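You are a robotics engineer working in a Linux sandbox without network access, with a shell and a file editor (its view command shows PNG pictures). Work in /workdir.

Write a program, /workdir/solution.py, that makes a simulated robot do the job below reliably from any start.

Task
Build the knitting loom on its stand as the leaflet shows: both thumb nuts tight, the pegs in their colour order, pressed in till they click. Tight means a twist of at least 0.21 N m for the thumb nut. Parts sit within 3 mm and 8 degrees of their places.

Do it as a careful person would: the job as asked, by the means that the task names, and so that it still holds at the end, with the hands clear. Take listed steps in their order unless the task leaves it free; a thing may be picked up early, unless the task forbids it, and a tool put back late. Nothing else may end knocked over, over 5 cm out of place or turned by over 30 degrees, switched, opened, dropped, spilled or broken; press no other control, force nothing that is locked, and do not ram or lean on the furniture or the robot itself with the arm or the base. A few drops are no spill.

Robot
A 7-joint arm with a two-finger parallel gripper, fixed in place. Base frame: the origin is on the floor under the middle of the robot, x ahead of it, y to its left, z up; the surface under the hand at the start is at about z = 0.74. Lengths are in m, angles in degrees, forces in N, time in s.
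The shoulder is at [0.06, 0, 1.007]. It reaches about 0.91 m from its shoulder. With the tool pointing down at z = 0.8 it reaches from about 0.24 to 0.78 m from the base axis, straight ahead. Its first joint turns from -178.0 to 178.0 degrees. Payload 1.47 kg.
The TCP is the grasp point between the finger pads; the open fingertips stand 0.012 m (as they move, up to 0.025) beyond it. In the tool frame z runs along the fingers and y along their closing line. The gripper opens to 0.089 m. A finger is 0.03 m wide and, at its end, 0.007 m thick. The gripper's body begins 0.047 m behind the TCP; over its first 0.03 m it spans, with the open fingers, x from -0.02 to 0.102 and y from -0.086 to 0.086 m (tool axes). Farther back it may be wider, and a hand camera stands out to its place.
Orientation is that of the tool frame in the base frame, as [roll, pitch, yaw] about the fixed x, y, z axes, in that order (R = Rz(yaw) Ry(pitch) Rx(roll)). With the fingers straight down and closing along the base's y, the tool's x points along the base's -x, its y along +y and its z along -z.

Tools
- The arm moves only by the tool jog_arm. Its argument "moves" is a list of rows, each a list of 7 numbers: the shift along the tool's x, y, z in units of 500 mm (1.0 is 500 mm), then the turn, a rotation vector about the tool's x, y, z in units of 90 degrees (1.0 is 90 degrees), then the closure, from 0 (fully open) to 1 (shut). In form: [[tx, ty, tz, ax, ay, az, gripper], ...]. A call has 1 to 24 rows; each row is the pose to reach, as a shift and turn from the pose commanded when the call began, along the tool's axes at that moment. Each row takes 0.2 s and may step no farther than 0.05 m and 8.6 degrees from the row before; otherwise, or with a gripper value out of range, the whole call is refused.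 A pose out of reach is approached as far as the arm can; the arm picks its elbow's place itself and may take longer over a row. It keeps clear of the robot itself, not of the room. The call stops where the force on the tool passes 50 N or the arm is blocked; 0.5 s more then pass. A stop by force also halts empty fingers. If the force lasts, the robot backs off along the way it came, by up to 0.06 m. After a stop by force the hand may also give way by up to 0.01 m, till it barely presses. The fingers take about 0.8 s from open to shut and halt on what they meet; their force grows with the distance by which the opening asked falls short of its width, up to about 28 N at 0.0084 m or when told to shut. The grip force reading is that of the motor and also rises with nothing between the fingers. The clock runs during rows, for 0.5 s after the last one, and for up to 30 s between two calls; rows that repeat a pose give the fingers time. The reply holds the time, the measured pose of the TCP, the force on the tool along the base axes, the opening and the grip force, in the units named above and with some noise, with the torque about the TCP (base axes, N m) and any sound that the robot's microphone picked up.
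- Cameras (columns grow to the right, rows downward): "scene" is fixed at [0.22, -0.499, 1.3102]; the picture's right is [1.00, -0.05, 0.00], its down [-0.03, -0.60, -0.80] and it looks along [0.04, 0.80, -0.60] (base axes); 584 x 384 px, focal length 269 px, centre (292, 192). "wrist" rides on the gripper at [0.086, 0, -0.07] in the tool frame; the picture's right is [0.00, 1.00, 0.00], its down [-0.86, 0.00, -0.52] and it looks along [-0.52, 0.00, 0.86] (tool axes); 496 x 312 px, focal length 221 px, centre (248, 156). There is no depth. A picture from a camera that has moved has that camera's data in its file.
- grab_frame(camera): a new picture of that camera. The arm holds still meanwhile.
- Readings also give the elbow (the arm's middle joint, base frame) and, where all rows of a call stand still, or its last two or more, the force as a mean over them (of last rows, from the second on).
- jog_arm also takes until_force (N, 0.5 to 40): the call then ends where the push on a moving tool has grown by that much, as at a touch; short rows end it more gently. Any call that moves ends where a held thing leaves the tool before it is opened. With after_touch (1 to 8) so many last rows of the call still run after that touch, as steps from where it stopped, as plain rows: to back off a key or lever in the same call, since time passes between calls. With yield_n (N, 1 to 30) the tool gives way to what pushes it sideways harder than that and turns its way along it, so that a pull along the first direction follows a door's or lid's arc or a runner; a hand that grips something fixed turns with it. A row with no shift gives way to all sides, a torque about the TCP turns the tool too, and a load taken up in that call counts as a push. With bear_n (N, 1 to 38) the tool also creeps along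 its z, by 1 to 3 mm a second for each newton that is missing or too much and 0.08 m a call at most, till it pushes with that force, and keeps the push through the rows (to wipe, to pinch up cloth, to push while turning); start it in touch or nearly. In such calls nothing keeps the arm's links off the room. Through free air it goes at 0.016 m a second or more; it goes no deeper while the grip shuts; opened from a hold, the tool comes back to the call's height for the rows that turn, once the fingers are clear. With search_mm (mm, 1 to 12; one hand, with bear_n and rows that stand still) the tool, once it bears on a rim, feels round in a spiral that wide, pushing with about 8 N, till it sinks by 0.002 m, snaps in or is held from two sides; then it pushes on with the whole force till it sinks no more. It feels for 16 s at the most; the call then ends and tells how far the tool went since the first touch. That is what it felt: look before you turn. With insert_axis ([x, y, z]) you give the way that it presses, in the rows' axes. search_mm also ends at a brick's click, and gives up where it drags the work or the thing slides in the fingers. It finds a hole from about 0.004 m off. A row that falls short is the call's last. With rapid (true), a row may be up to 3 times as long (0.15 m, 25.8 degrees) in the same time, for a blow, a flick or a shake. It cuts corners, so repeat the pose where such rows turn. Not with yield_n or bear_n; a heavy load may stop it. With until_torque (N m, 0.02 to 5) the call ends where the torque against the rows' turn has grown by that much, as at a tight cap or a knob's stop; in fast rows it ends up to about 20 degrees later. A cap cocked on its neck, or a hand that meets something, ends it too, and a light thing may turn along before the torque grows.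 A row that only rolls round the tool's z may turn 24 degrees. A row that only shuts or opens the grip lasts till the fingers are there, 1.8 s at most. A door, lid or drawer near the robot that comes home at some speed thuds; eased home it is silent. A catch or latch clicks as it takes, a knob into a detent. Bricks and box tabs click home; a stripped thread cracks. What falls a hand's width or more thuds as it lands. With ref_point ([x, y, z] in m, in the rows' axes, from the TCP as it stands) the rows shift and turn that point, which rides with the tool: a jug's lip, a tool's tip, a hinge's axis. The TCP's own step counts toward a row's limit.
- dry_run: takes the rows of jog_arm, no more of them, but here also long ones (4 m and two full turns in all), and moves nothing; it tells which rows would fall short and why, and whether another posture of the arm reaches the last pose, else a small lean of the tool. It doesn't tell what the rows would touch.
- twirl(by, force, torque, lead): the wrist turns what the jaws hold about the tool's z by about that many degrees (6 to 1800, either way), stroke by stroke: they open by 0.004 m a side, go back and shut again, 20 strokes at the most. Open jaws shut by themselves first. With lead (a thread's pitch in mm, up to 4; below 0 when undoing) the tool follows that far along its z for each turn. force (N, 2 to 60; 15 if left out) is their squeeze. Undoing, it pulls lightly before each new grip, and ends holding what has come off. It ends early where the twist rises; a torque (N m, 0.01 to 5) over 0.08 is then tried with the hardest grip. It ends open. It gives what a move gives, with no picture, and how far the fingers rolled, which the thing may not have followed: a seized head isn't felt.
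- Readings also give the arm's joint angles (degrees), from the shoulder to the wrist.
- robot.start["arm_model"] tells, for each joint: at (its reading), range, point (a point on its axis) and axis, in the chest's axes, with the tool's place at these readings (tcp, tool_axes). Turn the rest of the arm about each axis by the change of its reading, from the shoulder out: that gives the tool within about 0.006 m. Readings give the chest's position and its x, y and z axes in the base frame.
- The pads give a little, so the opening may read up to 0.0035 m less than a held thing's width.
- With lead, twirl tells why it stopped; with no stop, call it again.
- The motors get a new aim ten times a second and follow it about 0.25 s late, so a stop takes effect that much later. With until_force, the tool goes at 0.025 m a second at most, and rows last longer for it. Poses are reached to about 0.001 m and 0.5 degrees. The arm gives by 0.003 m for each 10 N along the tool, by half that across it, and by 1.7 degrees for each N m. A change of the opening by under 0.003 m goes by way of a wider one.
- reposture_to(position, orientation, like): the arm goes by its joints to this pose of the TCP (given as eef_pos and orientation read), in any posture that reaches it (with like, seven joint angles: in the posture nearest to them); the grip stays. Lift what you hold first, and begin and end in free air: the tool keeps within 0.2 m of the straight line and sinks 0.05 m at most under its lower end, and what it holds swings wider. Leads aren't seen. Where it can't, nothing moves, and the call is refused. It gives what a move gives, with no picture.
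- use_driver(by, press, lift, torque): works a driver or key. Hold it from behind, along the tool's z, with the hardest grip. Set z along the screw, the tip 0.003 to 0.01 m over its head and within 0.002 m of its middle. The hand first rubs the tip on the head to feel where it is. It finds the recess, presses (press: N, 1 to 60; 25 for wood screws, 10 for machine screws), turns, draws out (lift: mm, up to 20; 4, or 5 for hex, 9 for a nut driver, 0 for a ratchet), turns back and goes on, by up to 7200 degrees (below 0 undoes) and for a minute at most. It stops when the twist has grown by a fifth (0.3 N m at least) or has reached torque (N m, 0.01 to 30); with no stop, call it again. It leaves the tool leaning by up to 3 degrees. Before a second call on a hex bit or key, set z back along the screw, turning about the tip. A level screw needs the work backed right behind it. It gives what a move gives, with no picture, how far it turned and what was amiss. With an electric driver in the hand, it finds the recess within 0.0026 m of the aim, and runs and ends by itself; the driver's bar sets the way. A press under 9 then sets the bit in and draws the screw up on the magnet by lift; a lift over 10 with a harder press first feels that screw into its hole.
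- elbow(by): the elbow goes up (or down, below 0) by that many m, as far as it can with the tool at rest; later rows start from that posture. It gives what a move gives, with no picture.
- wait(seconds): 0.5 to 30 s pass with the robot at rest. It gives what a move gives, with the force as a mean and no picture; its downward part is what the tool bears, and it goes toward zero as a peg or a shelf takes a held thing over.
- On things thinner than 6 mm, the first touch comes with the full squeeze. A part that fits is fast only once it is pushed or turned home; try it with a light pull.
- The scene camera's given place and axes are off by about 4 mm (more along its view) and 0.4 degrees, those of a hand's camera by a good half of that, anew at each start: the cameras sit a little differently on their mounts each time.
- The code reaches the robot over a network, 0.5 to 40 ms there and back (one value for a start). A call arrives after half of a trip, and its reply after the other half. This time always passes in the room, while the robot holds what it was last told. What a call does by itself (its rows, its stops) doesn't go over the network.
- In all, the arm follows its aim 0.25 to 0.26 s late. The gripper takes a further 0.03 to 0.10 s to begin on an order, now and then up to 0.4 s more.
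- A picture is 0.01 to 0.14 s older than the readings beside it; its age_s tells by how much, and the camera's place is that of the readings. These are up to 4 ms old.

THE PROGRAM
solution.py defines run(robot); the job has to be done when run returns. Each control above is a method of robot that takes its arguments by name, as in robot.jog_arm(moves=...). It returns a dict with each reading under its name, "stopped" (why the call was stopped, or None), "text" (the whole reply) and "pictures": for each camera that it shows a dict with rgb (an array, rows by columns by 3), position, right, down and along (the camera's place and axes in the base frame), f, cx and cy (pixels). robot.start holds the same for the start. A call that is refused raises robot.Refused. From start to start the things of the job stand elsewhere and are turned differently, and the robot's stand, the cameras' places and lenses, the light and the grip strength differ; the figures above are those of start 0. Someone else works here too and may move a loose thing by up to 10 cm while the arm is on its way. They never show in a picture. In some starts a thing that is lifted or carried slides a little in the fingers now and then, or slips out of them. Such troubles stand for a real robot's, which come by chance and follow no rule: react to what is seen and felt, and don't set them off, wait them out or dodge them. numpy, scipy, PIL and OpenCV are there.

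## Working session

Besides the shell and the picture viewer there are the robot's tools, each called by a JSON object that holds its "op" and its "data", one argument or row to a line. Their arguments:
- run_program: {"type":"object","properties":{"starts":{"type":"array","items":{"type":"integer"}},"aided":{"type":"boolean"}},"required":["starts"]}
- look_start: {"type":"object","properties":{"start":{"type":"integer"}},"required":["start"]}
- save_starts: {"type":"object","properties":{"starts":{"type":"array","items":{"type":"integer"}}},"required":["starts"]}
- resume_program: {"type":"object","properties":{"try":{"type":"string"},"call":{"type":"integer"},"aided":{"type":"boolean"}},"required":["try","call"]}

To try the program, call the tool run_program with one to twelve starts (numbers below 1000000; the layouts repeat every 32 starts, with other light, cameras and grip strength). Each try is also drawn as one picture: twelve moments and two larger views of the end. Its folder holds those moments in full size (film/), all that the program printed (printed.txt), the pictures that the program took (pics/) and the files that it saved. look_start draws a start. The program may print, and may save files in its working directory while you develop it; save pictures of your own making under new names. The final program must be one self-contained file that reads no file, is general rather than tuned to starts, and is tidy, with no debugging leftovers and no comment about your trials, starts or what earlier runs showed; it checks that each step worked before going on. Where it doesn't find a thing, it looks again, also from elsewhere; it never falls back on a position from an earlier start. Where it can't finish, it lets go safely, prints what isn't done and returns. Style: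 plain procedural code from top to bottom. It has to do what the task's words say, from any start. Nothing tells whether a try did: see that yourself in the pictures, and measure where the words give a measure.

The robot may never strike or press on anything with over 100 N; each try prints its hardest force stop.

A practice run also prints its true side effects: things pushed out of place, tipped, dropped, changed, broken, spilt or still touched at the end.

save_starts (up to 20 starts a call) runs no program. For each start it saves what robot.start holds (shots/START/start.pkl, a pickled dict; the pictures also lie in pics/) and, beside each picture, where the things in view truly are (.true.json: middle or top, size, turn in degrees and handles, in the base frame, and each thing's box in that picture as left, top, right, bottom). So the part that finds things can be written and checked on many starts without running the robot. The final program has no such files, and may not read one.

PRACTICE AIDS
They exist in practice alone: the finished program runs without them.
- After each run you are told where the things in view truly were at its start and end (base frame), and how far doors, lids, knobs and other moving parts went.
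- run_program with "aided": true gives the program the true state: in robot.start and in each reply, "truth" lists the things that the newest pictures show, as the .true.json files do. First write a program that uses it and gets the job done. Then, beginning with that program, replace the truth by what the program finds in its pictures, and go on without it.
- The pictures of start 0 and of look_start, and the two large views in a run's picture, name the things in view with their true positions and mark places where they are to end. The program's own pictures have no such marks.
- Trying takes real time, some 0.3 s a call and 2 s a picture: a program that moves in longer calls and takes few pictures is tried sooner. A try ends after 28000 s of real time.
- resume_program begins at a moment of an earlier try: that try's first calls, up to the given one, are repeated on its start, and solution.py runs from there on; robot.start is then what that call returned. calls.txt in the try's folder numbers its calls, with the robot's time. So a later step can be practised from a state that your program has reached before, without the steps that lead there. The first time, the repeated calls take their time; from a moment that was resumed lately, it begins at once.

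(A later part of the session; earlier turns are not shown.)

```bash
cd /workdir && cat src/g_look.py src/j_run.py src/z_dev.py; cat t32.py; cat t28.py | head -60; cat dev.py; cat mk.py
```

```text
# ---------------------------------------------------------------- looking around

def find_board(robot):
    """Guesses the board's pose from the stand. If no camera shows it, the hand draws back and turns aside."""
    pictures, facing, axes = robot.start["pictures"], outward(NOW["p"]), NOW["R"]
    ROOM["scene camera"] = np.array(pictures["scene"]["position"])
    for swing in (None, 0, -35, 35):
        if swing is not None:
            p = ARM["points"][0] + turn(UP, swing) @ (0.33 * facing + 0.12 * UP)
            move(robot, p, turn(UP, swing) @ axes, rest=2)
            pictures = {camera: robot.grab_frame(camera=camera)["pictures"][camera] for camera in pictures}
        for camera in ("scene", "wrist"):
            stand = find_stand_roughly(as_view(pictures[camera]))
            if stand is not None:
                ROOM.update(stand=stand, board={"p": placed(stand, [0, -0.05, -STAND_TOP]), "R": stand["R"]})
                ROOM["page"] = page_at(0.03, 0.183, 0, 0.02)
                return
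    raise Trouble("the stand is nowhere to be seen")


def work_area(margin=0.0):
    """Points just over the table where parts may lie."""
    points = grid(np.arange(-0.34 - margin, 0.41 + margin, 0.02), np.arange(-0.17, 0.2 + margin, 0.02), [0.025])
    return placed(ROOM["board"], points[(points[:, 1] < 0.16) | (np.abs(points[:, 0] - 0.03) > 0.23)])


def sweep(robot, shift):
    """Pictures of the whole work area."""
    board, views = ROOM["board"], []
    for target, offset, side in SURVEY:
        try:
            aim_camera(robot, placed(board, [*target, 0.015]), board["R"] @ offset + shift,
                       None if side is None else board["R"] @ turn(UP, side)[:, 0])
        except Trouble:
            continue
        views.append(take_picture(robot))
    cover(robot, views, work_area(), 7)
    return views


def close_look(robot, point):
    """Two near pictures of a point, from its left and its right."""
    views, out = [], outward(point)
    for side in (-1, 1):
        try:
            aim_camera(robot, point, 0.16 * UP - 0.03 * out + side * 0.07 * np.cross(UP, out))
        except Trouble:
            continue
        views.append(take_picture(robot))
    return views


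def all_known():
    return len(PARTS) == 17


def identify(robot, views):
    """Finds the missing parts in the views, with a closer look at what is doubtful."""
    for height in (0.021, 0.045, 0.07, 0.095):
        if not any(part["kind"] == "ring" for part in PARTS):
            find_ring(views, height)
    doubtful = find_parts(views, 0.76)
    for point in doubtful[:4]:
        if not all_known():
            views += close_look(robot, point)
            find_parts(views, 0.62)
    for place in vacant("sleeve", "wood") or vacant("ring", "wood"):  # It may have slid down its rod by itself.
        for part in loose(place["kind"]):
            if np.linalg.norm(middle(part) - middle(place)) < 0.005:
                part.update(place)


def survey(robot):
    """Calibrates the hand camera, and finds the board, the parts, the stand and the leaflet's colour order."""
    find_board(robot)
    set_opening(robot, 0.0)
    views = sweep(robot, np.zeros(3))
    if not calibrate(views):
        views += sweep(robot, -0.03 * outward(ROOM["board"]["p"]))
        if not calibrate(views):
            raise Trouble("the camera can't be calibrated on the peg racks")
    balance_white(views)
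    views = [prepared(view) for view in views]
    for u in (0.14, 0.08, 0.20, None):
        if read_leaflet(views):
            break
        if u is None:
            raise Trouble("the leaflet can't be read")
        aim_camera(robot, placed(ROOM["board"], [u, 0.2, 0.045]), ROOM["board"]["R"] @ [0, -0.14, 0.17])
        views.append(take_picture(robot))
    stand, match, _ = fit_stand(views)
    if match > 0.8:
        ROOM["stand"] = stand
    identify(robot, views)
    search(robot, None)


def forget(part):
    PARTS[:] = [other for other in PARTS if other is not part]


def others_than(part):
    return fixtures() + [other for other in PARTS if other is not part]


def review(views):
    """Forgets the loose parts that the views should show but don't."""
    for part in loose():
        telling = [view for view in views if shows(view, middle(part)[None])[0]]
        match, shown = agreement(part, windows(part, telling, others_than(part)))
        if shown > 0.7 and match < (0.5 if part["kind"] == "ring" else 0.25):
            log("gone", desc(part), match, shown) #dev
            forget(part)


def search(robot, near):
    """Looks for what is missing: at a point, around it, and then all over the table."""
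    views, area = [], work_area(0.1)
    for stage in range(0 if near is not None else 2, 4):
        if all_known():
            return
        if NOW["opening"] > 0.005:
            set_opening(robot, 0.0)
        if stage == 0:
            views += close_look(robot, near)
        elif stage == 1:
            cover(robot, views, area[np.linalg.norm((area - near)[:, :2], axis=1) < 0.13], 6)
        elif stage == 2:
            views = sweep(robot, 0.02 * UP - 0.02 * outward(ROOM["board"]["p"]))
        else:
            cover(robot, views, area, 10)
        review(views)
        identify(robot, views)
        log("search", stage, len(views), len(PARTS)) #dev


def move_loom(stand):
    """Takes the stand to be at a new pose, with all that is built on it."""
    old = ROOM["stand"]
    for part in PARTS:
        if part["built"]:
            part.update(p=placed(stand, within(old, part["p"])), R=stand["R"] @ old["R"].T @ part["R"])
    ROOM["stand"] = stand


def track_ring(views, freedom):
    """Corrects the built-in ring's pose, and its pegs', from the empty holes. Tells how many were seen."""
    ring = next(part for part in PARTS if part["kind"] == "ring")
    seen, count = fit_holes(ring, views, np.array([freedom, freedom, 0.0002, 0.001, 0.001, 5 * freedom]))
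    log("ring", count, (seen["p"] - ring["p"]) * 1000, bearing(seen["R"][:, 0]) - bearing(ring["R"][:, 0])) #dev
    for part in PARTS:
        if part["built"] and part["kind"] == "peg":
            part["p"] = placed(seen, within(ring, part["p"]))
    ring.update(p=seen["p"], R=seen["R"])
    return count


def locate_loom(robot):
    """Measures where the stand is now, and the ring on it. Gives the pictures."""
    for attempt in range(3):
        stand, views = ROOM["stand"], []
        for side in (-1, 1):
            aim_camera(robot, placed(stand, [0, 0, 0.02]), stand["R"] @ [0.035 * side, -0.04, 0.24 + 0.03 * attempt],
                       stand["R"][:, 1])
            views.append(take_picture(robot))
        seen, match, shown = fit_stand(views)
        log("stand", (seen["p"] - stand["p"]) * 1000, bearing(seen["R"][:, 0]) - bearing(stand["R"][:, 0]), match, shown) #dev
        if match > 0.88 and shown > 0.4:
            move_loom(seen)
            if not vacant("ring", "wood"):
                track_ring(views, 0.002)
            return views
        scene = as_view(robot.grab_frame(camera="scene")["pictures"]["scene"])
        move_loom(next(filter(None, map(find_stand_roughly, [scene, *views])), seen))
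    raise Trouble("the stand can't be made out")


# ---------------------------------------------------------------- the job

def amid_frame(part):
    """What stands around a part by the time it is needed, loose parts aside."""
    count = {"sleeve": 0, "ring": 1}.get(part["kind"], 3)
    frame = [place for step in STEPS[:count] for place in vacant(*step)]
    return obstacles(*loose()) + [body for place in frame for body in part_solids(place)]


def plan_clearing():
    """A move that must be made before the frame goes up: off the stand, or out of a corner. None if there is none."""
    stand = furniture()[3]
    for part in loose():
        later = amid_frame(part)
        on_stand = distance(stand, middle(part)[None] * [1, 1, 0] + stand["p"][2] * UP)[0] < 0
        if not on_stand and (part.get("free") is part["p"] or can_take(part, later, WIDE_GAP)
                             or can_take(part, later, NARROW_GAP, True)):
            part["free"] = part["p"]
            continue
        move = plan_aside(part, balls([stand["p"]], 0.01)[None]) or plan_freeing(part, obstacles(*loose()) if on_stand else later)
        if move:
            return move


def plan_step(kind, colour):
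    parts = loose(kind, colour)
    move = plan(parts, vacant(kind, colour))
    for part in parts:
        move = move or plan_freeing(part, obstacles(*loose()))
    return move


def fasten(robot):
    """Tightens a nut, or presses home a peg, that is on the loom but not yet fast. Tells whether there was one."""
    for part in PARTS:
        if part["built"] and part["kind"] in ("nut", "peg") and not part["fast"]:
            (tighten if part["kind"] == "nut" else press_home)(robot, part)
            return True
    return False


def inspect(views, kinds):
    """Checks that the views show the built-in parts of some kinds in their places."""
    for part in [part for part in PARTS if part["built"] and part["kind"] in kinds]:
        match, shown = agreement(part, windows(part, views, others_than(part)))
        log("inspect", desc(part), match, shown) #dev
        if match < LEAST_MATCH[part["kind"]] and shown > 0.5:
            NOW.update(known=len(PARTS), target=middle(part))
            forget(part)
            raise Trouble(f"a {part['kind']} isn't in its place on the loom")


def advance(robot, kind, colour):
    """Makes the next move of a step of the leaflet."""
    if not loose(kind, colour):
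        search(robot, None)
        if not loose(kind, colour):
            raise GiveUp(f"a {colour} {kind} is nowhere to be found")
    move = plan_clearing() if len(vacant(*STEPS[0])) == 2 else None
    if move is None and (kind != "peg" or len(vacant("peg", COLOURS[0])) == 4):
        inspect(locate_loom(robot), ("sleeve", "ring"))
    move = move or plan_step(kind, colour)
    if move is None:
        ROOM["failed"] = []
        for part in loose(kind, colour):
            forget(part)
            search(robot, middle(part))
        raise Trouble(f"there is no way to grip a {colour} {kind}")
    logmove(move) #dev
    NOW.update(known=len(PARTS), target=middle(move["part"]))
    if "shift" in move:
        push(robot, move)
    else:
        take(robot, move["part"], move["take"])
        put(robot, move["goal"])


def build(robot):
    """Works through the leaflet. After a mishap it empties the hand, looks for what is lost and goes on."""
    troubles, upset = 0, False
    for _ in range(150):
        dump(robot); limits(troubles) #dev
        try:
            if upset:
                empty_hand(robot)
                if len(PARTS) < NOW["known"]:
                    search(robot, NOW["target"])
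                upset = False
            if fasten(robot):
                continue
            step = next((step for step in STEPS if vacant(*step)), None)
            if step is None:
                views = locate_loom(robot) + close_look(robot, placed(ROOM["stand"], [0, 0, 0.11]))
                return inspect(views, ("nut", "peg"))
            advance(robot, *step)
        except Trouble as trouble:
            log("TROUBLE", trouble) #dev
            print("Mishap:", trouble)
            troubles, upset = troubles + 1, True
            if troubles > 25:
                break
    raise GiveUp("too much went wrong")


def withdraw(robot):
    """Sets down anything still in the hand, and lifts the hand clear."""
    if NOW["held"]:
        set_down(robot)
    move(robot, NOW["aim"] + 0.05 * UP - 0.02 * outward(NOW["aim"]), until_force=8)


def report():
    if "plan" not in ROOM:
        print("Not done: the loom, as a whole.")
        return
    for kind, colour in STEPS:
        built = [part for part in PARTS if part["built"] and (part["kind"], part["colour"]) == (kind, colour)]
        left = len(vacant(kind, colour)) + sum(kind in ("nut", "peg") and not part["fast"] for part in built)
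        if left:
            print(f"Not done: {left} x {colour} {kind}.")


def run(robot):
    robot = Rec(robot) #dev
    learn_arm(robot.start)
    NOW.update(held=None, grip=0.0, known=0, target=None)
    ROOM["failed"] = []
    note(robot.start)
    try:
        begin(robot) #dev survey(robot)
        build(robot)
        print("The loom is built.")
    except (Trouble, GiveUp, robot.Refused) as trouble:
        print("Stopped:", trouble)
        report()
    withdraw(robot)




import pickle, time, os
np.set_printoptions(suppress=True,linewidth=200,precision=4,legacy='1.25')
T0=time.time()
def fmt(a):
    if isinstance(a,np.ndarray): return str(a.round(4 if np.abs(a).max()<1.2 and a.size==3 and np.abs(a).min()>0.74 else 2))
    if isinstance(a,(float,np.floating)): return f'{a:.2f}'
    if isinstance(a,tuple): return '('+' '.join(map(fmt,a))+')'
    return str(a)
def log(*a):
    with open('log.txt','a') as f: print(f"{NOW['reply']['time_s']:.0f}s c{Rec.calls} a{Rec.n-1}",*map(fmt,a),file=f)
def desc(p):
    b=within(ROOM['board'],middle(p)); return f"{p['colour'][0]}{p['kind']}({b[0]:.3f},{b[1]:.3f},{b[2]:.3f} t{angle(p['R'][:,2],UP):.0f} az{bearing(p['R'][:,2]@ROOM['board']['R']):.0f})"
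def st(tag,p=None,d=None):
    r=NOW['reply']; extra=[l[:150] for l in r['text'].split('\n') if l.split(':')[0] not in('time_s','eef_pos','orientation','ft_force','moment','gripper_width','grip_force','joint angles','elbow','chest position','chest axes','mean force') and 'joints allow' not in l and 'truth' not in l]
    log(' ',tag,'' if p is None else ((NOW['p']-p)*1000).round(1),'' if d is None else f'd={d*1000:.1f}','F',r['ft_force'],'M',r['moment'],'w',f"{r['gripper_width']*1000:.1f}",*extra)
def logmove(m):
    if 'shift' in m: log('PUSH',desc(m['part']),m['shift']@ROOM['board']['R']*1000,round(angle(m['R'][:,2],-UP)),f'real {time.time()-T0:.0f}')
    else: h=m['take']['hold']; log('MOVE',desc(m['part']),'lean',h['lean'],'w',round(h['width']*1000),'open',round(m['take']['opening']*1000),'->',desc(m['goal']),'built' if m['goal']['built'] else 'rest',round(m['cost']),f'real {time.time()-T0:.0f}')
def dump(robot):
    pickle.dump((ARM,ROOM,PARTS,{k:v for k,v in NOW.items() if k!='reply'}),open(f's{Rec.calls:04d}.pkl','wb'))
class Rec:
    n=0; calls=0
    def __init__(s,r): s.r=r; s.start=r.start; s.Refused=r.Refused; pickle.dump(r.start,open('start.pkl','wb'))
    def __getattr__(s,k):
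        def call(**a):
            Rec.calls+=1; r=getattr(s.r,k)(**a)
            if k=='grab_frame' and a['camera']=='wrist':
                pickle.dump({'c':r['pictures']['wrist'],'truth':r.get('truth'),'now':{k:NOW[k] for k in('p','R','q','opening','held')},'parts':PARTS,'room':ROOM},open(f'a{Rec.n:02d}.pkl','wb')); Rec.n+=1
            return r
        return call
STATE=None; MAXREAL=2400; MAXTROUBLE=3; EXPERIMENT=None
def begin(robot):
    if STATE is None: survey(robot)
    else:
        import base64
        A,R_,P,N=pickle.loads(base64.b64decode(STATE)); ARM.update(A); ROOM.update(R_); PARTS[:]=P; NOW.update(N); note(robot.start,(NOW['aim'],NOW['aim axes'])); Rec.calls=CALL0
    if EXPERIMENT:
        EXPERIMENT(robot); raise GiveUp('experiment over')
def limits(troubles):
    if time.time()-T0>MAXREAL: raise GiveUp('dev time limit')
    if troubles>MAXTROUBLE: raise GiveUp('dev trouble limit')
from dev import *
import re
CASTS={'same':[1,1,1],'red':[1.5,1.22,1.15],'blue':[1.15,1.2,1.5],'green':[1.1,1.35,1.1],'cyan':[1.05,1.3,1.3],'dark':[.55,.55,.55],'bright':[1.45,1.45,1.45],'amber':[1.4,1.3,1.0],'magenta':[1.35,1.1,1.35]}
def test(f,cast):
    st=L(f+'/start.pkl'); learn_arm(st); rng=np.random.default_rng(0)
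    S=L(sorted(glob.glob(f+'/s0*.pkl'))[0]); true=S[2]; ROOM.clear(); ROOM.update(S[1]); plan=ROOM.pop('plan'); st0=ROOM['stand']; V=[]; T=[]
    for k in range(16):
        e=L(f'{f}/a{k:02d}.pkl')
        if 'white' in e['room'] or 'gains' in e['room']: break
        NOW.update(e['now']); v=as_view(e['c']); v['tool']={'p':NOW['p'],'R':NOW['R']}
        if cast!='same': v['rgb']=np.clip(v['rgb']*CASTS[cast]+rng.normal(size=v['rgb'].shape)*1.5,0,255).round().astype(np.float32)
        v['open']=1-shadow(v,spread(carried(),NOW['p'][None],NOW['R'][None])[0]).astype(np.float32); V.append(v); T+=[t for t in e['truth'] if not any(o['name']==t['name'] and np.linalg.norm(np.subtract(o['centre'],t['centre']))<.005 for o in T)]
    PARTS.clear(); c=calibrate(V); balance_white(V); V=[prepared(v) for v in V]; r=read_leaflet(V); s,m,_=fit_stand(V); find_ring(V,.021); d=find_parts(V,.76); n=len(PARTS); o,E=compare(T)
    ring=[p for p in PARTS if p['kind']=='ring']; rm=agreement(ring[0],windows(ring[0],V,others_than(ring[0])))[0] if ring else 0
    print(f[-3:],cast,'cal',c,'leaf',r and ROOM['plan']==plan,'stand %.2f %.1f'%(m,np.linalg.norm(s['p']-st0['p'])*1000),'ring %.2f'%rm,'parts',n,'doubt',len(d),'rms',np.sqrt((E[:,:3]**2).mean(0)).round(1),[x[:34] for x in o],flush=True)
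    return V
if __name__=='__main__':
    for a in sys.argv[1:]:
        n,c=a.split(':'); test(glob.glob(f'runs/02[79]_start{n}')[0],c)
from dev import *
import re
def view_of(f):
    d=L(f); ROOM.clear(); ROOM.update(d['room']); PARTS[:]=d['parts']; NOW.update(d['now'])
    v=as_view(d['c']); v['tool']={'p':NOW['p'],'R':NOW['R']}; v['open']=1-shadow(v,spread(carried(),NOW['p'][None],NOW['R'][None])[0]).astype(np.float32); return prepared(v)
if __name__=='__main__':
  for f in sorted(glob.glob('runs/027_start*')):
    learn_arm(L(f+'/start.pkl')); n=0
    for a in re.findall(r' a(\d+) stand ',open(f+'/log.txt').read()):
        a=int(a); V=[view_of(f'{f}/a{k:02d}.pkl') for k in (a-1,a)]
        B=[p for p in PARTS if p['built'] and p['kind'] in('sleeve','ring')]
        if len(B)<2 or n>1: continue
        n+=1; out=[]
        for p in B:
            m=agreement(p,windows(p,V,others_than(p))); w=[]
            for d in turn(UP,[0,90,180,270])[:,:,0]*(.014 if p['kind']=='sleeve' else .018):
                q=dict(p,p=p['p']+d); w.append(agreement(q,windows(q,V,others_than(p)))[0])
            out.append(f"{p['kind']} {m[0]:.2f}/{m[1]:.2f} off<{max(w):.2f}")
        print(f[-3:],a,' | '.join(out))
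import sys,pickle,glob,time,json
import numpy as np, cv2
np.set_printoptions(suppress=True,linewidth=200,precision=4)
for f in sorted(glob.glob('/workdir/src/[a-y]_*.py')): exec(compile(open(f).read(),f,'exec'))
L=lambda f:pickle.load(open(f,'rb'))
def bgr(a): return np.clip(a,0,255).astype(np.uint8)[...,::-1].copy()
def tile(ims,cols,name='/workdir/v/a.png',s=1):
    ims=list(ims)
    while len(ims)%cols: ims.append(ims[0]*0)
    o=np.vstack([np.hstack(ims[k:k+cols]) for k in range(0,len(ims),cols)])
    cv2.imwrite(name,o if s==1 else cv2.resize(o,None,fx=s,fy=s,interpolation=cv2.INTER_AREA if s<1 else cv2.INTER_CUBIC))
def load(folder):
    st=L(folder+'/start.pkl'); learn_arm(st); sc=as_view(st['pictures']['scene']); s=find_stand_roughly(sc); PARTS.clear()
    ROOM.clear(); ROOM.update({'stand':s,'board':{'p':placed(s,[0,-0.05,-STAND_TOP]),'R':s['R']},'scene camera':sc['position'],'mount':np.zeros(6)}); ROOM['page']=page_at(-0.012,0.183,0,0.02)
    NOW.update(held=None); views=[]; T={}
    for f in sorted(glob.glob(folder+'/a*.pkl')):
        d=L(f); NOW.update(d['now']); v=as_view(d['c']); v['open']=1-shadow(v,spread(carried(),NOW['p'][None],NOW['R'][None])[0]).astype(np.float32); views.append(v)
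        for t in d['truth'] or []:
            T[t['name'],tuple(np.round(t['centre'],3))]=t
    out=[]
    for t in T.values():
        if not any(o['name']==t['name'] and np.linalg.norm(np.subtract(o['centre'],t['centre']))<.005 for o in out): out.append(t)
    return views,out
SETS=sorted(glob.glob('/workdir/runs/016_start*'))
CLEAN=sorted(glob.glob('/workdir/runs/017_start*'))
def ready(f):
    V,T=load(f); r=calibrate(V); return [remounted(v,ROOM['mount']) for v in V],T,r
def tpose(t):
    n=t['name']; kind='peg' if 'peg' in n else 'nut' if 'nut' in n else 'sleeve' if 'sleeve' in n else 'ring' if 'ring' in n else None
    return kind,(n.split()[0] if kind=='peg' else 'yellow' if kind=='nut' else 'wood')
def compare(T,verbose=False):
    out=[];E=[]
    for t in T:
        kind,col=tpose(t)
        if kind is None: continue
        c=[p for p in PARTS if p['kind']==kind and p['colour']==col]
        p=min(c,key=lambda p:np.linalg.norm(middle(p)-t['centre']),default=None)
        if p is None or np.linalg.norm(middle(p)-t['centre'])>.01: out.append(f'MISS {col} {kind} {t["centre"]} {t["tilt"]}'); continue
        e=(middle(p)-t['centre'])*1000; tl=angle(p['R'][:,2],UP); dt=tl-t['tilt']
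        if kind=='sleeve': dt=min(tl,180-tl)-min(t['tilt'],180-t['tilt'])
        E.append([*e,dt])
        if verbose or np.abs(e).max()>2.6 or abs(dt)>4: out.append(f'{col} {kind} e{e.round(1)} tilt {tl:.0f}/{t["tilt"]}'+(f' yaw {(bearing(p["R"][:,0])-t["yaw"]+90)%180-90:.1f}' if kind=='ring' else ''))
    return out,np.array(E)
def full(f):
    V,T=load(f); calibrate(V); balance_white(V); return [prepared(v) for v in V],T
def overlay(v,things,s=2):
    im=cv2.resize(bgr(v['rgb']),None,fx=s,fy=s,interpolation=cv2.INTER_CUBIC); v2=dict(v,f=v['f']*s,centre=(v['centre']+.5)*s-.5)
    for t in things:
        m=(silhouette(v2,t,(0,0),im.shape[1::-1])>.5).astype(np.uint8)
        cv2.drawContours(im,cv2.findContours(cv2.dilate(m,np.ones((3,3))),cv2.RETR_LIST,cv2.CHAIN_APPROX_NONE)[0],-1,(0,255,0),1)
    return im
def crops(V,P,things,colour,n=4,half=.03,px=200):
    vs=[v for v in V if shows(v,np.array([P]))[0]]; vs.sort(key=lambda v:np.linalg.norm(v['position']-P)); out=[]
    for v in vs[:n]:
        k=px/(2*half*v['f']/((P-v['position'])@v['axes'][2])); c=project(v,P)
        M=np.array([[k,0,px/2-k*c[0]],[0,k,px/2-k*c[1]]]); w=lambda x:cv2.warpAffine(x,M,(px,px),flags=cv2.INTER_CUBIC)
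        im=bgr(w(v['rgb'])); m=bgr(np.dstack([w(v['masks'][colour])*255]*3)); v2=dict(v,f=v['f']*k,centre=M@[*v['centre'],1])
        for t in things:
            s=(silhouette(v2,t,(0,0),(px,px))>.5).astype(np.uint8)
            cv2.drawContours(m,cv2.findContours(s,cv2.RETR_LIST,cv2.CHAIN_APPROX_NONE)[0],-1,(0,0,255),1)
        out+=[im,m]
    return out+[np.zeros((px,px,3),np.uint8)]*(2*n-len(out))
def cached(f):
    import os; g=f+'/found.pkl'; V,T=full(f)
    if os.path.exists(g): PARTS[:]=L(g)
    else: find_ring(V,.021); find_parts(V); pickle.dump(PARTS,open(g,'wb'))
    return V,T
# mk.py [state.pkl] [exp.py] [NAME=value ...] : builds the dev solution.py
import sys,glob,base64,ast,re
s=''.join(open(f).read() for f in sorted(glob.glob('/workdir/src/*.py')))
for a in sys.argv[1:]:
    if a.endswith('.pkl'): s+='STATE=%r\nCALL0=%d\n'%(base64.b64encode(open(a,'rb').read()).decode(),int(a[-8:-4]))
    elif a.endswith(".py"): t=open(a).read(); s+=t+("\nEXPERIMENT=experiment\n" if "def experiment(robot): pass" not in t else "")
    else: s+=a+'\n'
ast.parse(s); open('/workdir/solution.py','w').write(s)
```

```bash
cd /workdir && cat src/h_plan.py
```

```text
# ---------------------------------------------------------------- planning

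def pad_point(lean, bite):
    """Where a leaning part's axis passes, from the middle of the fingertips, if a pad's corner goes bite beyond it."""
    side, ahead = -np.sign(lean) * np.cos(np.radians(lean)).round(6), abs(np.sin(np.radians(lean)))
    inset = bite / (abs(side) + ahead)
    return np.array([np.sign(side) * (PAD_HALF - inset), 0, -inset])


@functools.lru_cache
def holds(kind, fine=False):
    """Ways to hold a part: its pose in the tool's axes, the grip's width, and a cost."""
    if kind == "ring":
        poses = [(turn([0, 1, 0], 180) @ turn(UP, 90 * side - around), side, around)
                 for around in (90, 75, 105, 60, 120) for side in (-1, 1)]
        return [{"p": np.array([0, -0.055 * side, reach_of_tips(0.031) + 0.002]), "R": R, "width": 0.031,
                 "span": 0.036, "lean": 0, "cost": abs(around - 90)} for R, side, around in poses]
    along = np.arange(0, LENGTH[kind], 0.0005)
    radii = np.interp(along, *np.vstack(PROFILE[kind]).T)
    span = 2 * radii.max()
    found = [{"p": (reach_of_tips(span) + height) * UP, "R": turn([0, 1, 0], 180), "width": span, "span": span,
              "lean": 0, "cost": 8 * k} for k, height in enumerate(TIPS_AT[kind])]
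    heights = np.arange(0.012, LENGTH[kind] - 0.003, 0.002) if fine else GRIP_AT[kind]
    grips = [(lean, pad_point(lean, bite), height) for lean in LEANS for bite in (0.009, 0.0045) for height in heights]
    if kind == "nut":
        grips += [(lean, np.array([x, 0, -0.0035]), 0.0095) for lean in [0, *LEANS] for x in (0, -0.008, 0.008)]
        grips += [(lean, np.array([x, 0, -0.0035]), 0.007) for lean in LEANS if abs(lean) > 90 for x in (-0.011, 0.011)]
    if kind == "peg":
        grips += [(lean, -depth * UP, PEG_HEAD) for lean in (10, -10, 20, -20) for depth in (0.005, 0.02)]
    for lean, point, height in grips:
        R = turn([0, 1, 0], 180 + lean)
        x, _, z = (point + np.outer(along - height, R[:, 2])).T
        inside = np.minimum(PAD_HALF - np.abs(x), -z)
        surely, maybe = (radii[inside > margin].max(initial=0) for margin in (0.0015, -0.0015))
        if surely > 0.37 * span and maybe - surely < 0.0002:
            contact = 0.0005 * np.sum((inside > 0) & (radii > surely - 0.0002))
            cost = 15 + 0.2 * min(abs(lean), 180 - abs(lean)) + 1500 * max(0.015 - contact, 0)
            found.append({"p": point + reach_of_tips(2 * surely) * UP - height * R[:, 2], "R": R, "width": 2 * surely,
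                          "span": span, "lean": lean, "cost": cost})
    for lean, side in itertools.product((45, 60, 90, 120, 135), (-1, 1)):  # by both ends, as the part lies
        R = turn([0, 1, 0], 90 + lean) @ axes_along([0, side, 0.05 * (kind == "peg")])
        point = pad_point(lean, 0.3 * span) + reach_of_tips(LENGTH[kind]) * UP
        found.append({"p": point - LENGTH[kind] / 2 * R[:, 2], "R": R, "width": LENGTH[kind], "span": LENGTH[kind],
                      "lean": 90, "cost": 70})
    return found


def symmetries(part):
    """The sets of axes that leave a part as it is."""
    if part["kind"] == "ring":
        return part["R"] @ turn(UP, [0, 180])
    axes = ROOM["stand"]["R"] if part["R"][2, 2] > 0.99999 else axes_along(part["R"][:, 2])
    axes = axes @ turn(UP, np.arange(0, 360, 15))
    return np.vstack([axes, axes @ turn([1, 0, 0], 180)]) if part["kind"] == "sleeve" else axes


def failed_at(p, R):
    """Which of some tool poses are much like one that has failed."""
    alike = np.zeros(len(p), bool)
    for place, axes in ROOM.get("failed", []):
        alike |= (np.linalg.norm(p - place, axis=1) < 0.004) & ((R * axes).sum((1, 2)) > 2.96)
    return alike


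def stances(part, options, bodies, gap):
    """For each hold, the best pose for the hand to take or leave a part in, with a free way in from above."""
    turns, rise = symmetries(part), part.get("rise", 0.06)
    which = np.repeat(np.arange(len(options)), len(turns))
    R = np.vstack([turns @ hold["R"].T for hold in options])
    centres = np.array([middle(dict(hold, kind=part["kind"])) for hold in options])
    p = middle(part) - np.einsum("nij,nj->ni", R, centres[which])
    way = unit(UP - R[:, :, 1] * R[:, 2:, 1])
    spans, widths = np.array([[hold["span"], hold["width"]] for hold in options]).round(3)[which].T
    wrist = np.linalg.norm(p - 0.25 * R[:, :, 2] - ARM["points"][0], axis=1)
    room = np.where((R[:, 2, 2] < -0.3) & (np.abs(R[:, 2, 1]) < 0.55) & (wrist < WRIST_REACH), 0.008, 0.0)
    room[failed_at(p, R)] = 0
    for openings, lifts in ((spans + gap, (0, 0.01, 0.025, rise)), (widths, (0, 0.015))):
        for opening, lift in itertools.product(np.unique(openings), lifts):
            k = np.flatnonzero((openings == opening) & (room > 0.15 * gap))
            if len(k):
                shapes = spread(hand(round(opening, 3)), p[k] + lift * way[k], R[k])
                room[k] = np.minimum(room[k], clearance(shapes, bodies, 0.008))
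    k = np.flatnonzero(room > 0.15 * gap)
    best = [{"cost": np.inf}] * len(options)
    if len(k) == 0:
        return best
    low, fine = posture(p[k], R[k])
    high, also = solve(p[k] + rise * way[k], R[k], low, 6)
    fine &= also & (np.abs(high - low).max(1) < 45) & (arm_clearance(low, hand(0.02)[-8:], bodies) > 0.008)
    costs = (0.3 * np.maximum(awkwardness(low), awkwardness(high)) + 4000 * (0.008 - room[k])
             + 1.2 * angle(way[k], UP) + 0.03 * np.abs(high - NOW["q"]).max(1))
    for i, j in zip(np.flatnonzero(fine), k[fine]):
        if costs[i] < best[which[j]]["cost"]:
            best[which[j]] = {"cost": costs[i], "p": p[j], "R": R[j], "way": rise * way[j], "q": high[i],
                              "hold": options[which[j]], "opening": spans[j] + gap}
    return best


def leaving(place, options, bodies):
    """The stances for leaving a part at a place.

    Where the loom is cramped, the fingers open less, and let go of a peg when it is half way in."""
    found = stances(place, options, bodies, LEAVE_GAP)
    wanting = [k for k, stance in enumerate(found) if "hold" not in stance]
    if wanting and place["built"]:
        short = PIN_DEPTH / 2 * (place["kind"] == "peg")
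        place = dict(place, p=place["p"] + short * UP, rise=place["rise"] - short)
        for k, stance in zip(wanting, stances(place, [options[k] for k in wanting], bodies, NARROW_GAP)):
            found[k] = dict(stance, cost=stance["cost"] + 60, cramped=True)
    return found


def loom_places(kind, colour):
    """Where the parts of a kind and colour belong. "entry" is how far over its seat a part meets the rod or hole."""
    stand, sleeve = ROOM["stand"], LENGTH["sleeve"]
    if kind == "peg":
        ring = next((part for part in PARTS if part["kind"] == "ring" and part["built"]), loom_places("ring", "wood")[0])
        entry, points = PIN_DEPTH, placed(ring, PEG_HOLES[np.array(ROOM["plan"]) == colour] - PIN_DEPTH * UP)
    else:
        height = {"sleeve": 0, "ring": sleeve, "nut": sleeve + RING_HEIGHT}[kind]
        offsets = [0] if kind == "ring" else [-ROD_OFFSET, ROD_OFFSET]
        entry, points = ROD_LENGTH - height, placed(stand, [[offset, 0, height] for offset in offsets])
    return [{"kind": kind, "colour": colour, "built": True, "p": p, "R": stand["R"], "entry": entry,
             "rise": 0.055 if kind == "peg" else entry + 0.015, "number": k} for k, p in enumerate(points)]


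def vacant(kind, colour):
    return [place for place in loom_places(kind, colour) if not any(
        part["built"] and part["kind"] == kind and np.linalg.norm(part["p"] - place["p"]) < 0.012 for part in PARTS)]


def loose(kind=None, colour=None):
    return [part for part in PARTS if not part["built"] and kind in (None, part["kind"]) and colour in (None, part["colour"])]


def room_around(points, bodies):
    return clearance(balls(points, 0)[:, None], bodies, 0.08)


def rack_places(part):
    """The handiest free holes in the racks, where a peg can be stood up."""
    points = placed(ROOM["board"], RACK_HOLES)
    room = room_around(points, [body for other in PARTS for body in part_solids(other)])
    worth = room - 0.3 * np.abs(np.linalg.norm(points - ARM["points"][0], axis=1) - 0.55)
    return [dict(part, p=points[k] - PIN_DEPTH * UP, R=np.eye(3), entry=PIN_DEPTH)
            for k in np.argsort(-worth) if room[k] > 0.012][:5] * (part["kind"] == "peg")


def rest_places(part):
    """Poses, standing and lying, for a part on the two roomiest level spots."""
    size = 0.125 if part["kind"] == "ring" else 0.035
    points = placed(ROOM["board"], grid(np.arange(-0.42, 0.43, 0.02), np.arange(-0.11, 0.14, 0.02), [0]))
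    points[:, 2] = floor_under(points)
    rims = (points[:, None] + min(size, 0.06) * turn(UP, np.arange(0, 360, 45))[:, 0]).reshape(-1, 3)
    level = np.abs(floor_under(rims) - rims[:, 2]).reshape(-1, 8).max(1) < 0.001
    bodies = [body for body in obstacles(NOW["held"] and part) if body["p"][2] + body["half"][2] > ROOM["board"]["p"][2] + 0.015]
    room = clearance(balls(points + 0.01 * UP, size)[:, None], bodies, 0.06)
    worth = room - 0.2 * np.abs(np.linalg.norm(points - ARM["points"][0], axis=1) - 0.55)
    worth[~level | (room < 0)] = -np.inf
    places = []
    for slant in (0, 45):
        spot, out = points[worth.argmax()], outward(points[worth.argmax()])
        if worth.max() == -np.inf:
            break
        worth[np.linalg.norm(points - spot, axis=1) < 0.07] = -np.inf
        if part["kind"] == "ring":
            places.append(dict(part, p=spot))
            continue
        centre = spot + np.vstack(PROFILE[part["kind"]])[:, 1].max() * UP
        places += standing(part, spot) * (part["kind"] != "peg")
        places += [dict(part, p=centre - axis * LENGTH[part["kind"]] / 2, R=axes_along(axis))
                   for axis in turn(UP, slant + np.arange(0, 360, 90)) @ out]
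    return [dict(place, entry=0) for place in places]


def lies_flat(part):
    rim = part["p"] + 0.014 * turn(UP, np.arange(0, 360, 45))[:, 0]
    return part["R"][2, 2] > 0.999 and np.abs(floor_under(rim) - part["p"][2]).max() < 0.002


def place_costs(places, options):
    """What it costs to leave or take a part at each of the places with each of the holds."""
    costs = np.zeros((len(places), len(options)))
    for place, row in zip(places, costs):
        row += [stance["cost"] for stance in leaving(place, options, obstacles())]
        if place["built"]:
            row += [LEAN_COST[place["kind"]] if hold["lean"] else 0 for hold in options]
        elif place["R"][2, 2] < 0.5:
            row += 30
    return costs


def can_take(part, bodies, gap, fine=False):
    return min(stance["cost"] for stance in stances(part, holds(part["kind"], fine), bodies, gap)) < np.inf


def plan(parts, goals):
    """The first move of the cheapest chain that brings one of the parts to a goal, by way of rests if need be."""
    kind, best = parts[0]["kind"], None
    for tier, gap in enumerate((WIDE_GAP, WIDE_GAP, NARROW_GAP)):
        options = [hold for hold in holds(kind) if hold["lean"] == 0 or tier > 0]
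        if tier == 2:
            usable = [stance for part in parts for stance in stances(part, holds(kind, True), obstacles(part), gap)]
            options += [stance["hold"] for stance in sorted(usable, key=lambda s: s["cost"])[:30] if "hold" in stance]
        takes = [stances(part, options, obstacles(part), gap) for part in parts]
        extra = np.array([hold["cost"] for hold in options]) + MOVE_COST
        first = np.array([[stance["cost"] for stance in row] for row in takes]) + extra + 4000 * (WIDE_GAP - gap)
        if first.min() == np.inf or not goals:
            continue
        places, costs = [], np.zeros((0, len(options)))
        for stage, more in enumerate((goals, rack_places(parts[0]), rest_places(parts[0]))[:3 if tier else 1]):
            places, costs = places + more, np.vstack([costs, place_costs(more, options)])
            ahead = np.r_[np.zeros(len(goals)), np.full(len(places) - len(goals), np.inf)]
            for _ in range(3):
                ahead = np.minimum(ahead, (costs + extra + (costs + ahead[:, None]).min(0)).min(1))
            totals = first[:, None] + costs + ahead[:, None]
            for part, total in zip(parts, totals):
                if kind == "nut" and goals[0]["built"] and not lies_flat(part):
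                    total[:len(goals)] = np.inf
            i, j, k = np.unravel_index(totals.argmin(), totals.shape)
            if totals.min() < (best["cost"] if best else np.inf):
                best = {"cost": totals.min(), "part": parts[i], "take": takes[i][k], "goal": places[j]}
            if best and best["cost"] < GOOD_ENOUGH * (1, 1.6, 3)[stage]:
                return best
    return best


def sweep_of(shape, points, R):
    return spread(shape, points, np.tile(R, (len(points), 1, 1)))


def push_path(part, spot, way, length, bodies):
    """How the nearly shut fingers can shove a spot of a part that far along a level way, or None."""
    shape, best = hand(PUSH_OPENING), None
    floor = floor_under(middle(part)[None])[0]
    raised = max(floor + 0.0015, ROOM["board"]["p"][2] + MAT_TOP + 0.001)
    stands = {(lean, level) for lean in (0, 8, -8, 25, 45, -45) for level in (floor + 0.0015, raised)}
    stands |= {(lean, floor + more) for lean, more in ((0, 0.0077), (12, 0.0052), (25, 0.0033), (45, 0.003), (-45, 0.003))}
    for (lean, level), side in itertools.product(sorted(stands), (0, 180)):
        R = np.stack([way, np.cross(UP, way), UP], 1) @ turn([0, 1, 0], 180 - lean) @ turn(UP, side)
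        p = np.r_[spot[:2], level - (shape[:, :3] @ R[2] - shape[:, 3]).min()]
        backs = np.arange(0.10, -0.06, -0.001)
        touching = clearance(sweep_of(shape, p - np.outer(backs, way), R), part_solids(part), 0.002) < 0.0005
        if not touching.any():
            continue
        aside = np.arange(-0.009, 0.01, 0.001)
        starts = p - (backs[touching.argmax()] + 0.003) * way + np.outer(aside, R[:, 1])
        steps = np.vstack([np.outer([0.06, 0.03, 0.01], UP), np.outer(np.linspace(0, length + 0.004, 10), way)])
        path = sweep_of(shape, (starts[:, None] + steps).reshape(-1, 3), R)
        room = np.minimum(clearance(path, bodies, 0.006).reshape(len(starts), -1).min(1),
                          clearance(path[3::len(steps)], part_solids(part), 0.006) + 0.0015)
        k = (room - 0.1 * np.abs(aside)).argmax()
        if room[k] < 0.002 or failed_at(starts[k][None], R[None])[0]:
            continue
        q, fine = posture(starts[k] + steps[[0, 3, -1]], np.tile(R, (3, 1, 1)))
        cost = abs(lean) + 5000 * (level - floor - room[k]) + 0.3 * awkwardness(q).max() + 600 * length
        if fine.all() and np.ptp(q, axis=0).max() < 60 and (best is None or cost < best["cost"]):
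            best = {"cost": cost, "part": part, "p": starts[k], "R": R, "q": q[0], "way": steps[0], "shift": steps[-1],
                    "swept": path[k * len(steps):(k + 1) * len(steps)]}
    return best


def shoved(part, share, shift):
    """Where a part comes to lie if shoved at that share of its length: an end swings round the other one."""
    if share == 0.5:
        return dict(part, p=part["p"] + shift)
    length = LENGTH[part["kind"]]
    axis = unit(part["R"][:, 2] * length * (2 * share - 1) + shift) * np.sign(share - 0.5)
    return dict(part, p=placed(part, [0, 0, share * length]) + shift - share * length * axis, R=axes_along(axis))


def plan_push(part, bodies, later):
    """The best straight push past the bodies toward where a part can be gripped amid the later ones, or None."""
    yaws = np.r_[bearing(ROOM["board"]["R"][:, 0]) + np.arange(0, 360, 45), bearing(part["R"][:, 2]) + np.arange(0, 360, 90)]
    slim, pushes = part_balls(part) * [1, 1, 1, 0.6], []
    for shares in ([0.5], [0.15, 0.85])[:1 if part["kind"] in ("ring", "nut") else 2]:
        for share, way in itertools.product(shares, turn(UP, yaws)[:, :, 0]):
            spot = part["p"] + 2 * share * (middle(part) - part["p"])
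            lengths = np.arange(0, 0.17, 0.01) if share == 0.5 else np.arange(0, 0.04, 0.005)
            poses = [shoved(part, share, length * way) for length in lengths]
            gaps = clearance(spread(slim, *(np.array([pose[key] for pose in poses]) for key in "pR")), bodies)
            free = np.minimum.accumulate(gaps) > min(gaps[0], 0) - 0.001
            free &= within(ROOM["board"], spot + np.outer(lengths, way))[:, 1] > -0.135
            if not free[2] or push_path(part, spot, way, lengths[2], bodies) is None:
                continue
            first = next((k for k in range(1, free.sum()) if can_take(poses[k], later, WIDE_GAP, share != 0.5)), None)
            for done in (1, 0.6, 0.3) if first else ():
                push = push_path(part, spot, way, done * lengths[min(first + 1, free.sum() - 1)], bodies)
                if push:
                    pushes.append(dict(push, cost=push["cost"] + 200 * (1 - done)))
                    break
        if pushes:
            return min(pushes, key=lambda push: push["cost"])


def plan_aside(part, swept):
    """A move that takes a part to a rest out of the way of some balls, or None."""
    rests = [place for place in rack_places(part) + rest_places(part)
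             if clearance(swept, part_solids(place)).min() > 0.012]
    return plan([part], rests)


def plan_freeing(part, later):
    """A push or a move of a neighbour that helps to get at a part, or None."""
    fixed = obstacles(*loose())
    stance = min(stances(part, holds(part["kind"], True), later, NARROW_GAP), key=lambda stance: stance["cost"])
    if "hold" in stance:
        swept = sweep_of(hand(round(stance["opening"], 3)), stance["p"] + np.outer([0, 0.2, 0.5, 1], stance["way"]), stance["R"])
    else:
        push = plan_push(part, obstacles(part), later)
        if push:
            return push
        push = plan_push(part, fixed, later)
        if push is None:
            return None
        lane = sweep_of(part_balls(part), part["p"] + np.outer(np.linspace(0, 1, 13), push["shift"]), part["R"])
        swept = np.concatenate([push["swept"], lane], 1)
    others = [other for other in loose() if other is not part]
    for gap, k in sorted((clearance(swept, part_solids(other)).min(), k) for k, other in enumerate(others)):
        move = gap < 0.01 and (plan_aside(others[k], swept) or plan_push(others[k], obstacles(others[k]), later))
        if move:
            return move
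```

```bash
cd /workdir && cat src/i_do.py
```

```text
# ---------------------------------------------------------------- handling

def swing(a, b):
    """The least turn that takes direction a to b."""
    return turn(unit(np.cross(a, b)), angle(a, b))


def confirm(robot, part):
    """Checks in a new picture that a part is still in its place, and refines that place."""
    view = take_picture(robot)
    review([view])
    if part["kind"] == "ring":
        fitted, count = fit_holes(part, [view], np.array([0.003, 0.003, 0.0003, 0.003, 0.003, 0.03]))
        there = count >= 3 and agreement(fitted, windows(fitted, [view], others_than(part)))[0] > 0.7
    else:
        seen = windows(part, [view], others_than(part))
        fitted = fit_outline(part, seen, [0.001, 0.001, 1e-5, 1e-4, 1e-4, 0.03], (2.5, 1.2, 0.7, 0.7))
        match, shown = agreement(fitted, seen)
        log("confirm", desc(part), (middle(fitted) - middle(part)) * 1000, angle(fitted["R"][:, 2], part["R"][:, 2]), match, shown) #dev
        there, fitted = (match > 0.5, fitted) if shown > 0.3 else (True, part)
    shift = middle(fitted) - middle(part)
    if not there or np.linalg.norm(shift) > 0.003 or angle(fitted["R"][:, 2], part["R"][:, 2]) > 8:
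        forget(part)
    if not all_known() and len(PARTS) < NOW["known"]:
        raise Trouble("a part is no longer where it was")
    if not part.get("entry"):
        part["p"] = part["p"] + shift / 2


def in_hand():
    """The held part's pose in the base frame."""
    held = NOW["held"]
    return dict(held["part"], p=NOW["p"] + NOW["R"] @ held["p"], R=NOW["R"] @ held["R"])


def check_grip():
    held = NOW["held"]
    if not held["width"] - 0.0045 < NOW["opening"] < held["span"] + 0.002:
        raise Trouble(f"the {held['part']['kind']} isn't in the grip")


def take(robot, part, stance):
    """Grips a part and lifts it."""
    hold, way = stance["hold"], stance["way"]
    set_opening(robot, stance["opening"])
    approach(robot, stance)
    planned = middle(part)
    confirm(robot, part)
    p = stance["p"] + middle(part) - planned
    if stance["opening"] - hold["span"] < WIDE_GAP - 0.001:
        servo(robot, p + way)
    if not move(robot, NOW["aim"] + p + 0.003 * unit(way) - stance["p"] - way, until_force=6):
        st("blocked") #dev
        move(robot, p + way, stance["R"])
        ROOM["failed"].append((stance["p"], stance["R"]))
        forget(part)
        raise Trouble(f"the fingers were stopped on the way to a {part['kind']}")
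    move(robot, NOW["aim"] - 0.003 * unit(way), step=0.001, until_force=6)
    servo(robot, p)
    st("at", p) #dev
    set_opening(robot, 0.0)
    st("shut", p) #dev
    tool = {"p": NOW["p"], "R": NOW["R"]}
    centre, R = within(tool, middle(part)), hold["R"]
    if part["kind"] != "ring":
        axis = part["R"][:, 2] @ tool["R"]
        axis = axis * np.sign(axis @ R[:, 2])
        R = R if hold["span"] == LENGTH[part["kind"]] else swing(R[:, 2], axis * [1, 0, 1]) @ R
    centre[1] = middle(dict(hold, kind=part["kind"]))[1]
    NOW["held"] = dict(hold, part=part, R=R, p=centre - middle({"kind": part["kind"], "p": 0, "R": R}))
    check_grip()
    move(robot, NOW["aim"] + way, step=0.02)
    check_grip()


def see_held(view, floor=None):
    """Corrects the held part's pose from a picture; floor is the height of what it stands on, if it does."""
    held, tool = NOW["held"], {"p": NOW["p"], "R": NOW["R"]}
    part = dict(held["part"], p=held["p"], R=held["R"])
    view = dict(view, position=within(tool, view["position"]), axes=view["axes"] @ tool["R"], open=np.ones_like(view["open"]))
    if part["kind"] == "ring":
        fitted, count = fit_holes(part, [view], np.array([0.003, 0.001, 0.003, 0.02, 0.05, 0.03]))
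        good = count >= 4
    else:
        behind = [dict(other, p=within(tool, other["p"]), R=tool["R"].T @ other["R"]) for other in others_than(held["part"])]
        level = {"p": within(tool, np.r_[NOW["p"][:2], floor or 0]), "R": tool["R"].T}
        floors = [solid(level, [0, 0, -0.1], [0.3, 0.3, 0.1])] if floor else []
        seen = windows(part, [view], behind)
        fitted = fit_outline(part, seen, [0.0005, 0.0003, 0.0005, 0.01, 0.01, 0.01], (2.5, 2.5, 1.2, 0.7, 0.7), floors)
        count = agreement(part, seen)[0], *agreement(fitted, seen)
        good = count[1] > 0.6 and count[2] > 0.4
    log("held", count, (fitted["p"] - part["p"]) * 1000, angle(fitted["R"][:, 2], part["R"][:, 2])) #dev
    if good and (part["kind"] == "ring" or floor):
        held.update(p=fitted["p"], R=fitted["R"])


def pose_for(goal, R):
    """The tool's pose, with axes near R, that puts the held part at a goal."""
    held = NOW["held"]
    if goal["kind"] == "ring":
        R = max(symmetries(goal) @ held["R"].T, key=lambda axes: np.trace(axes.T @ R))
    else:
        R = swing(R @ held["R"][:, 2], goal["R"][:, 2] * np.sign(goal["R"][:, 2] @ R @ held["R"][:, 2])) @ R
    return middle(goal) - R @ middle(dict(held, kind=goal["kind"])), R


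def hover_over(robot, goal):
    """Carries the held part over a goal and looks at both. Gives the stance and the goal as it is now."""
    for attempt in range(3):
        stance = leaving(goal, [NOW["held"]], obstacles(NOW["held"]["part"]))[0]
        if "hold" not in stance:
            raise Trouble(f"the {goal['kind']} can't be put there in this grip")
        approach(robot, stance)
        view = take_picture(robot)
        check_grip()
        see_held(view)
        if not goal["built"]:
            return stance, goal
        stand, match, shown = fit_stand([view], 0.001)
        off = np.linalg.norm(placed(stand, within(ROOM["stand"], goal["p"])) - goal["p"])
        log("hover stand", off * 1000, match, shown) #dev
        if attempt > 0 or shown < 0.1 or (match > 0.8 and off < 0.003):
            if goal["kind"] == "peg":
                track_ring([view], 0.001)
            return stance, loom_places(goal["kind"], goal["colour"])[goal["number"]]
        locate_loom(robot)
        goal = loom_places(goal["kind"], goal["colour"])[goal["number"]]


def above(goal):
    """How far the held part is over its seat."""
    return middle(in_hand())[2] - middle(goal)[2]


def enter(robot, goal, axes):
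    """Lowers the held part onto its rod or into its hole, feeling and looking for the way if it stands on the rim."""
    entry, pressed = goal["entry"], goal["built"] and goal["kind"] == "peg"
    enough = entry - (0.003 if pressed else 0.0045)
    for attempt in range(5):
        p, R = pose_for(goal, axes)
        p = p + (entry + 0.003) * UP
        if move(robot, p, R, until_force=5):
            servo(robot, p)
            st("over", p) #dev
            move(robot, NOW["aim"] - 0.011 * UP, step=0.001, until_force=6 if pressed else 4)
            st("down", p, entry - above(goal)) #dev
            for limit in (np.inf, entry - 0.001):
                if enough < above(goal) < limit:
                    feel_down(robot)
                    st("feel", p, entry - above(goal)) #dev
        check_grip()
        if above(goal) < enough:
            return
        see_held(take_picture(robot), goal["p"][2] + entry)
        move(robot, NOW["aim"] + 0.007 * UP)
    raise Trouble(f"the {goal['kind']} doesn't go in")


def lower(robot, goal, rest):
    """Lets the held part down till it bears, which it should do that far over its seat."""
    for _ in range(6):
        if above(goal) - rest > 0.006:
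            move(robot, NOW["aim"] - (above(goal) - rest - 0.004) * UP, until_force=6)
        free = move(robot, NOW["aim"] - np.clip(above(goal) - rest + 0.003, 0.002, 0.01) * UP, step=0.001, until_force=4)
        st("lower", pose_for(goal, NOW["R"])[0], above(goal) - rest) #dev
        check_grip()
        if above(goal) - rest < (0.001 if free else 0.007):
            return
        if not free and not goal["entry"]:
            break
        if not free:
            feel_down(robot)
            st("feel", pose_for(goal, NOW["R"])[0], above(goal) - rest) #dev
    raise Trouble(f"the {goal['kind']} sticks on its way down")


def put(robot, goal):
    """Brings the held part to a goal, lets go of it there and lifts the hand."""
    part = NOW["held"]["part"]
    stance, goal = hover_over(robot, goal)
    top, NOW["clicked"] = NOW["aim"][2], False
    try:
        if goal["entry"]:
            enter(robot, goal, stance["R"])
        else:
            p, R = pose_for(goal, stance["R"])
            move(robot, p + 0.005 * UP, R, until_force=5)
        if not goal["built"] or goal["kind"] != "peg":
            lower(robot, goal, THREAD_LENGTH if goal["built"] and goal["kind"] == "nut" else 0)
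        elif not stance.get("cramped"):
            move(robot, NOW["aim"] - (above(goal) + 0.007) * UP, step=0.001, until_force=15)
            st("press", None, above(goal)) #dev
        if NOW["reply"]["ft_force"][2] > 5:
            move(robot, NOW["aim"] + 0.0002 * NOW["reply"]["ft_force"][2] * UP)
        part.update({key: goal[key] for key in ("p", "R", "built", "entry")},
                    fast=NOW["clicked"] and part["kind"] == "peg", turned=0)
        set_opening(robot, stance["opening"])
        st("open") #dev
        NOW["held"] = None
        if goal["built"]:
            ROOM["failed"] = []
    finally:
        move(robot, np.r_[NOW["aim"][:2], top], step=0.03)
    if not goal["entry"]:
        forget(part)
        search(robot, middle(goal))


def push(robot, shove):
    """Shoves a part along, and finds it again."""
    part = shove["part"]
    set_opening(robot, PUSH_OPENING)
    approach(robot, shove)
    confirm(robot, part)
    move(robot, shove["p"] + 0.018 * UP, until_force=5)
    servo(robot, shove["p"] + 0.018 * UP)
    if move(robot, NOW["aim"] - 0.018 * UP, step=0.003, until_force=5):
        servo(robot, shove["p"])
        st("plough", shove["p"]) #dev
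        move(robot, NOW["aim"] + shove["shift"], step=0.004, until_force=7)
        st("pushed", shove["p"] + shove["shift"]) #dev
        move(robot, NOW["aim"] - 0.003 * unit(shove["shift"]))
    gone = np.linalg.norm((NOW["p"] - shove["p"])[:2])
    move(robot, NOW["aim"] + shove["way"])
    ROOM["failed"].append((shove["p"], shove["R"]))
    forget(part)
    search(robot, middle(part) + gone * unit(shove["shift"]))
    if gone < 0.005:
        raise Trouble(f"a {part['kind']} can't be pushed")


def come_over(robot, part, options, opening):
    """Brings the fingers over a built-in part and checks that it is there. Gives the tool's place for a hold."""
    locate_loom(robot)
    stance = min(stances(dict(part, rise=0.02), options, obstacles(part), NARROW_GAP),
                 key=lambda stance: stance["cost"] + abs(stance.get("hold", {}).get("lean", 0)))
    if "hold" not in stance:
        raise Trouble(f"the {part['kind']} on the loom is out of reach")
    set_opening(robot, opening)
    approach(robot, stance)
    match, shown = agreement(part, windows(part, [take_picture(robot)], others_than(part)))
    log("come over", stance["hold"]["lean"], match, shown) #dev
    if match < 0.4 and shown > 0.3:
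        forget(part)
        raise Trouble(f"a {part['kind']} isn't where it was put")
    return stance["p"]


def press_home(robot, peg):
    """Presses on the head of a peg that stands in its hole, with a fingertip, till it clicks."""
    tip, lift = np.array([0, 0.0035, reach_of_tips(0)]), 0.009
    leaned = [(lean, turn([0, 1, 0], 180 + lean)) for lean in (0, 12, -12, 22, -22)]
    options = [{"p": tip - (LENGTH["peg"] + lift) * R[:, 2], "R": R, "width": 0, "span": 0, "lean": lean} for lean, R in leaned]
    p, NOW["clicked"] = come_over(robot, peg, options, 0.0), False
    if move(robot, p, until_force=6):
        servo(robot, p)
    for _ in range(4):
        force, left = NOW["reply"]["ft_force"][2], NOW["p"][2] - p[2] + lift
        if not NOW["clicked"] and force < 28:
            move(robot, NOW["aim"] - (max(left, 0) + 0.005) * UP, step=0.001, until_force=32 - force)
            st("thumb", p - lift * UP) #dev
    move(robot, NOW["aim"] + 0.04 * UP)
    peg.update(fast=NOW["clicked"], built=NOW["clicked"])
    if not peg["fast"]:
        raise Trouble("the peg doesn't click in")


def tighten(robot, nut):
    """Runs a nut down its thread until the twist is there."""
    seat, hold = loom_places("nut", "yellow")[0]["p"][2], holds("nut")[0]
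    nut["p"] = np.r_[nut["p"][:2], seat + max(THREAD_LENGTH - nut["turned"] / 360000 * THREAD_PITCH, 0)]
    p = come_over(robot, nut, [hold], hold["span"] + LEAVE_GAP)
    if move(robot, p, until_force=6):
        servo(robot, p)
        for _ in range(4):
            reply = note(robot.twirl(by=900, lead=THREAD_PITCH, torque=NUT_TORQUE, force=30))
            st("twirl", p) #dev
            NOW["grip"] = 1 - NOW["opening"] / FULL_OPENING
            nut["turned"] += abs(float(reply["fingers rolled"]))
            if "rose to the torque" in reply["text"] and nut["turned"] > 1400:
                nut.update(fast=True, p=np.r_[nut["p"][:2], seat])
                break
    move(robot, NOW["aim"] + 0.025 * UP - 0.001 * outward(nut["p"]))
    if not nut["fast"]:
        raise Trouble("the nut doesn't come tight")


def set_down(robot):
    """Lowers what the hand holds straight down till it bears, lets go and lifts the hand. Gives the place."""
    where, top = middle(in_hand()), max(NOW["aim"][2], ROOM["board"]["p"][2] + 0.1)
    if NOW["opening"] > 0.004:
        move(robot, NOW["aim"] - (where[2] - ROOM["board"]["p"][2]) * UP, until_force=4)
    set_opening(robot, NOW["held"]["span"] + LEAVE_GAP)
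    forget(NOW["held"]["part"])
    NOW["held"] = None
    move(robot, np.r_[NOW["aim"][:2], top])
    return np.r_[where[:2], floor_under(where[None])[0] + 0.01]


def empty_hand(robot):
    """Puts down whatever the hand still holds, and looks for it if it is lost."""
    if NOW["held"] and NOW["opening"] > 0.004:
        move(robot, NOW["aim"] + 0.03 * UP)
        for goal in rack_places(NOW["held"]["part"]) + rest_places(NOW["held"]["part"]):
            try:
                check_grip()
                return put(robot, goal)
            except Trouble:
                if NOW["held"] is None:
                    return
    if NOW["held"]:
        search(robot, set_down(robot))
```

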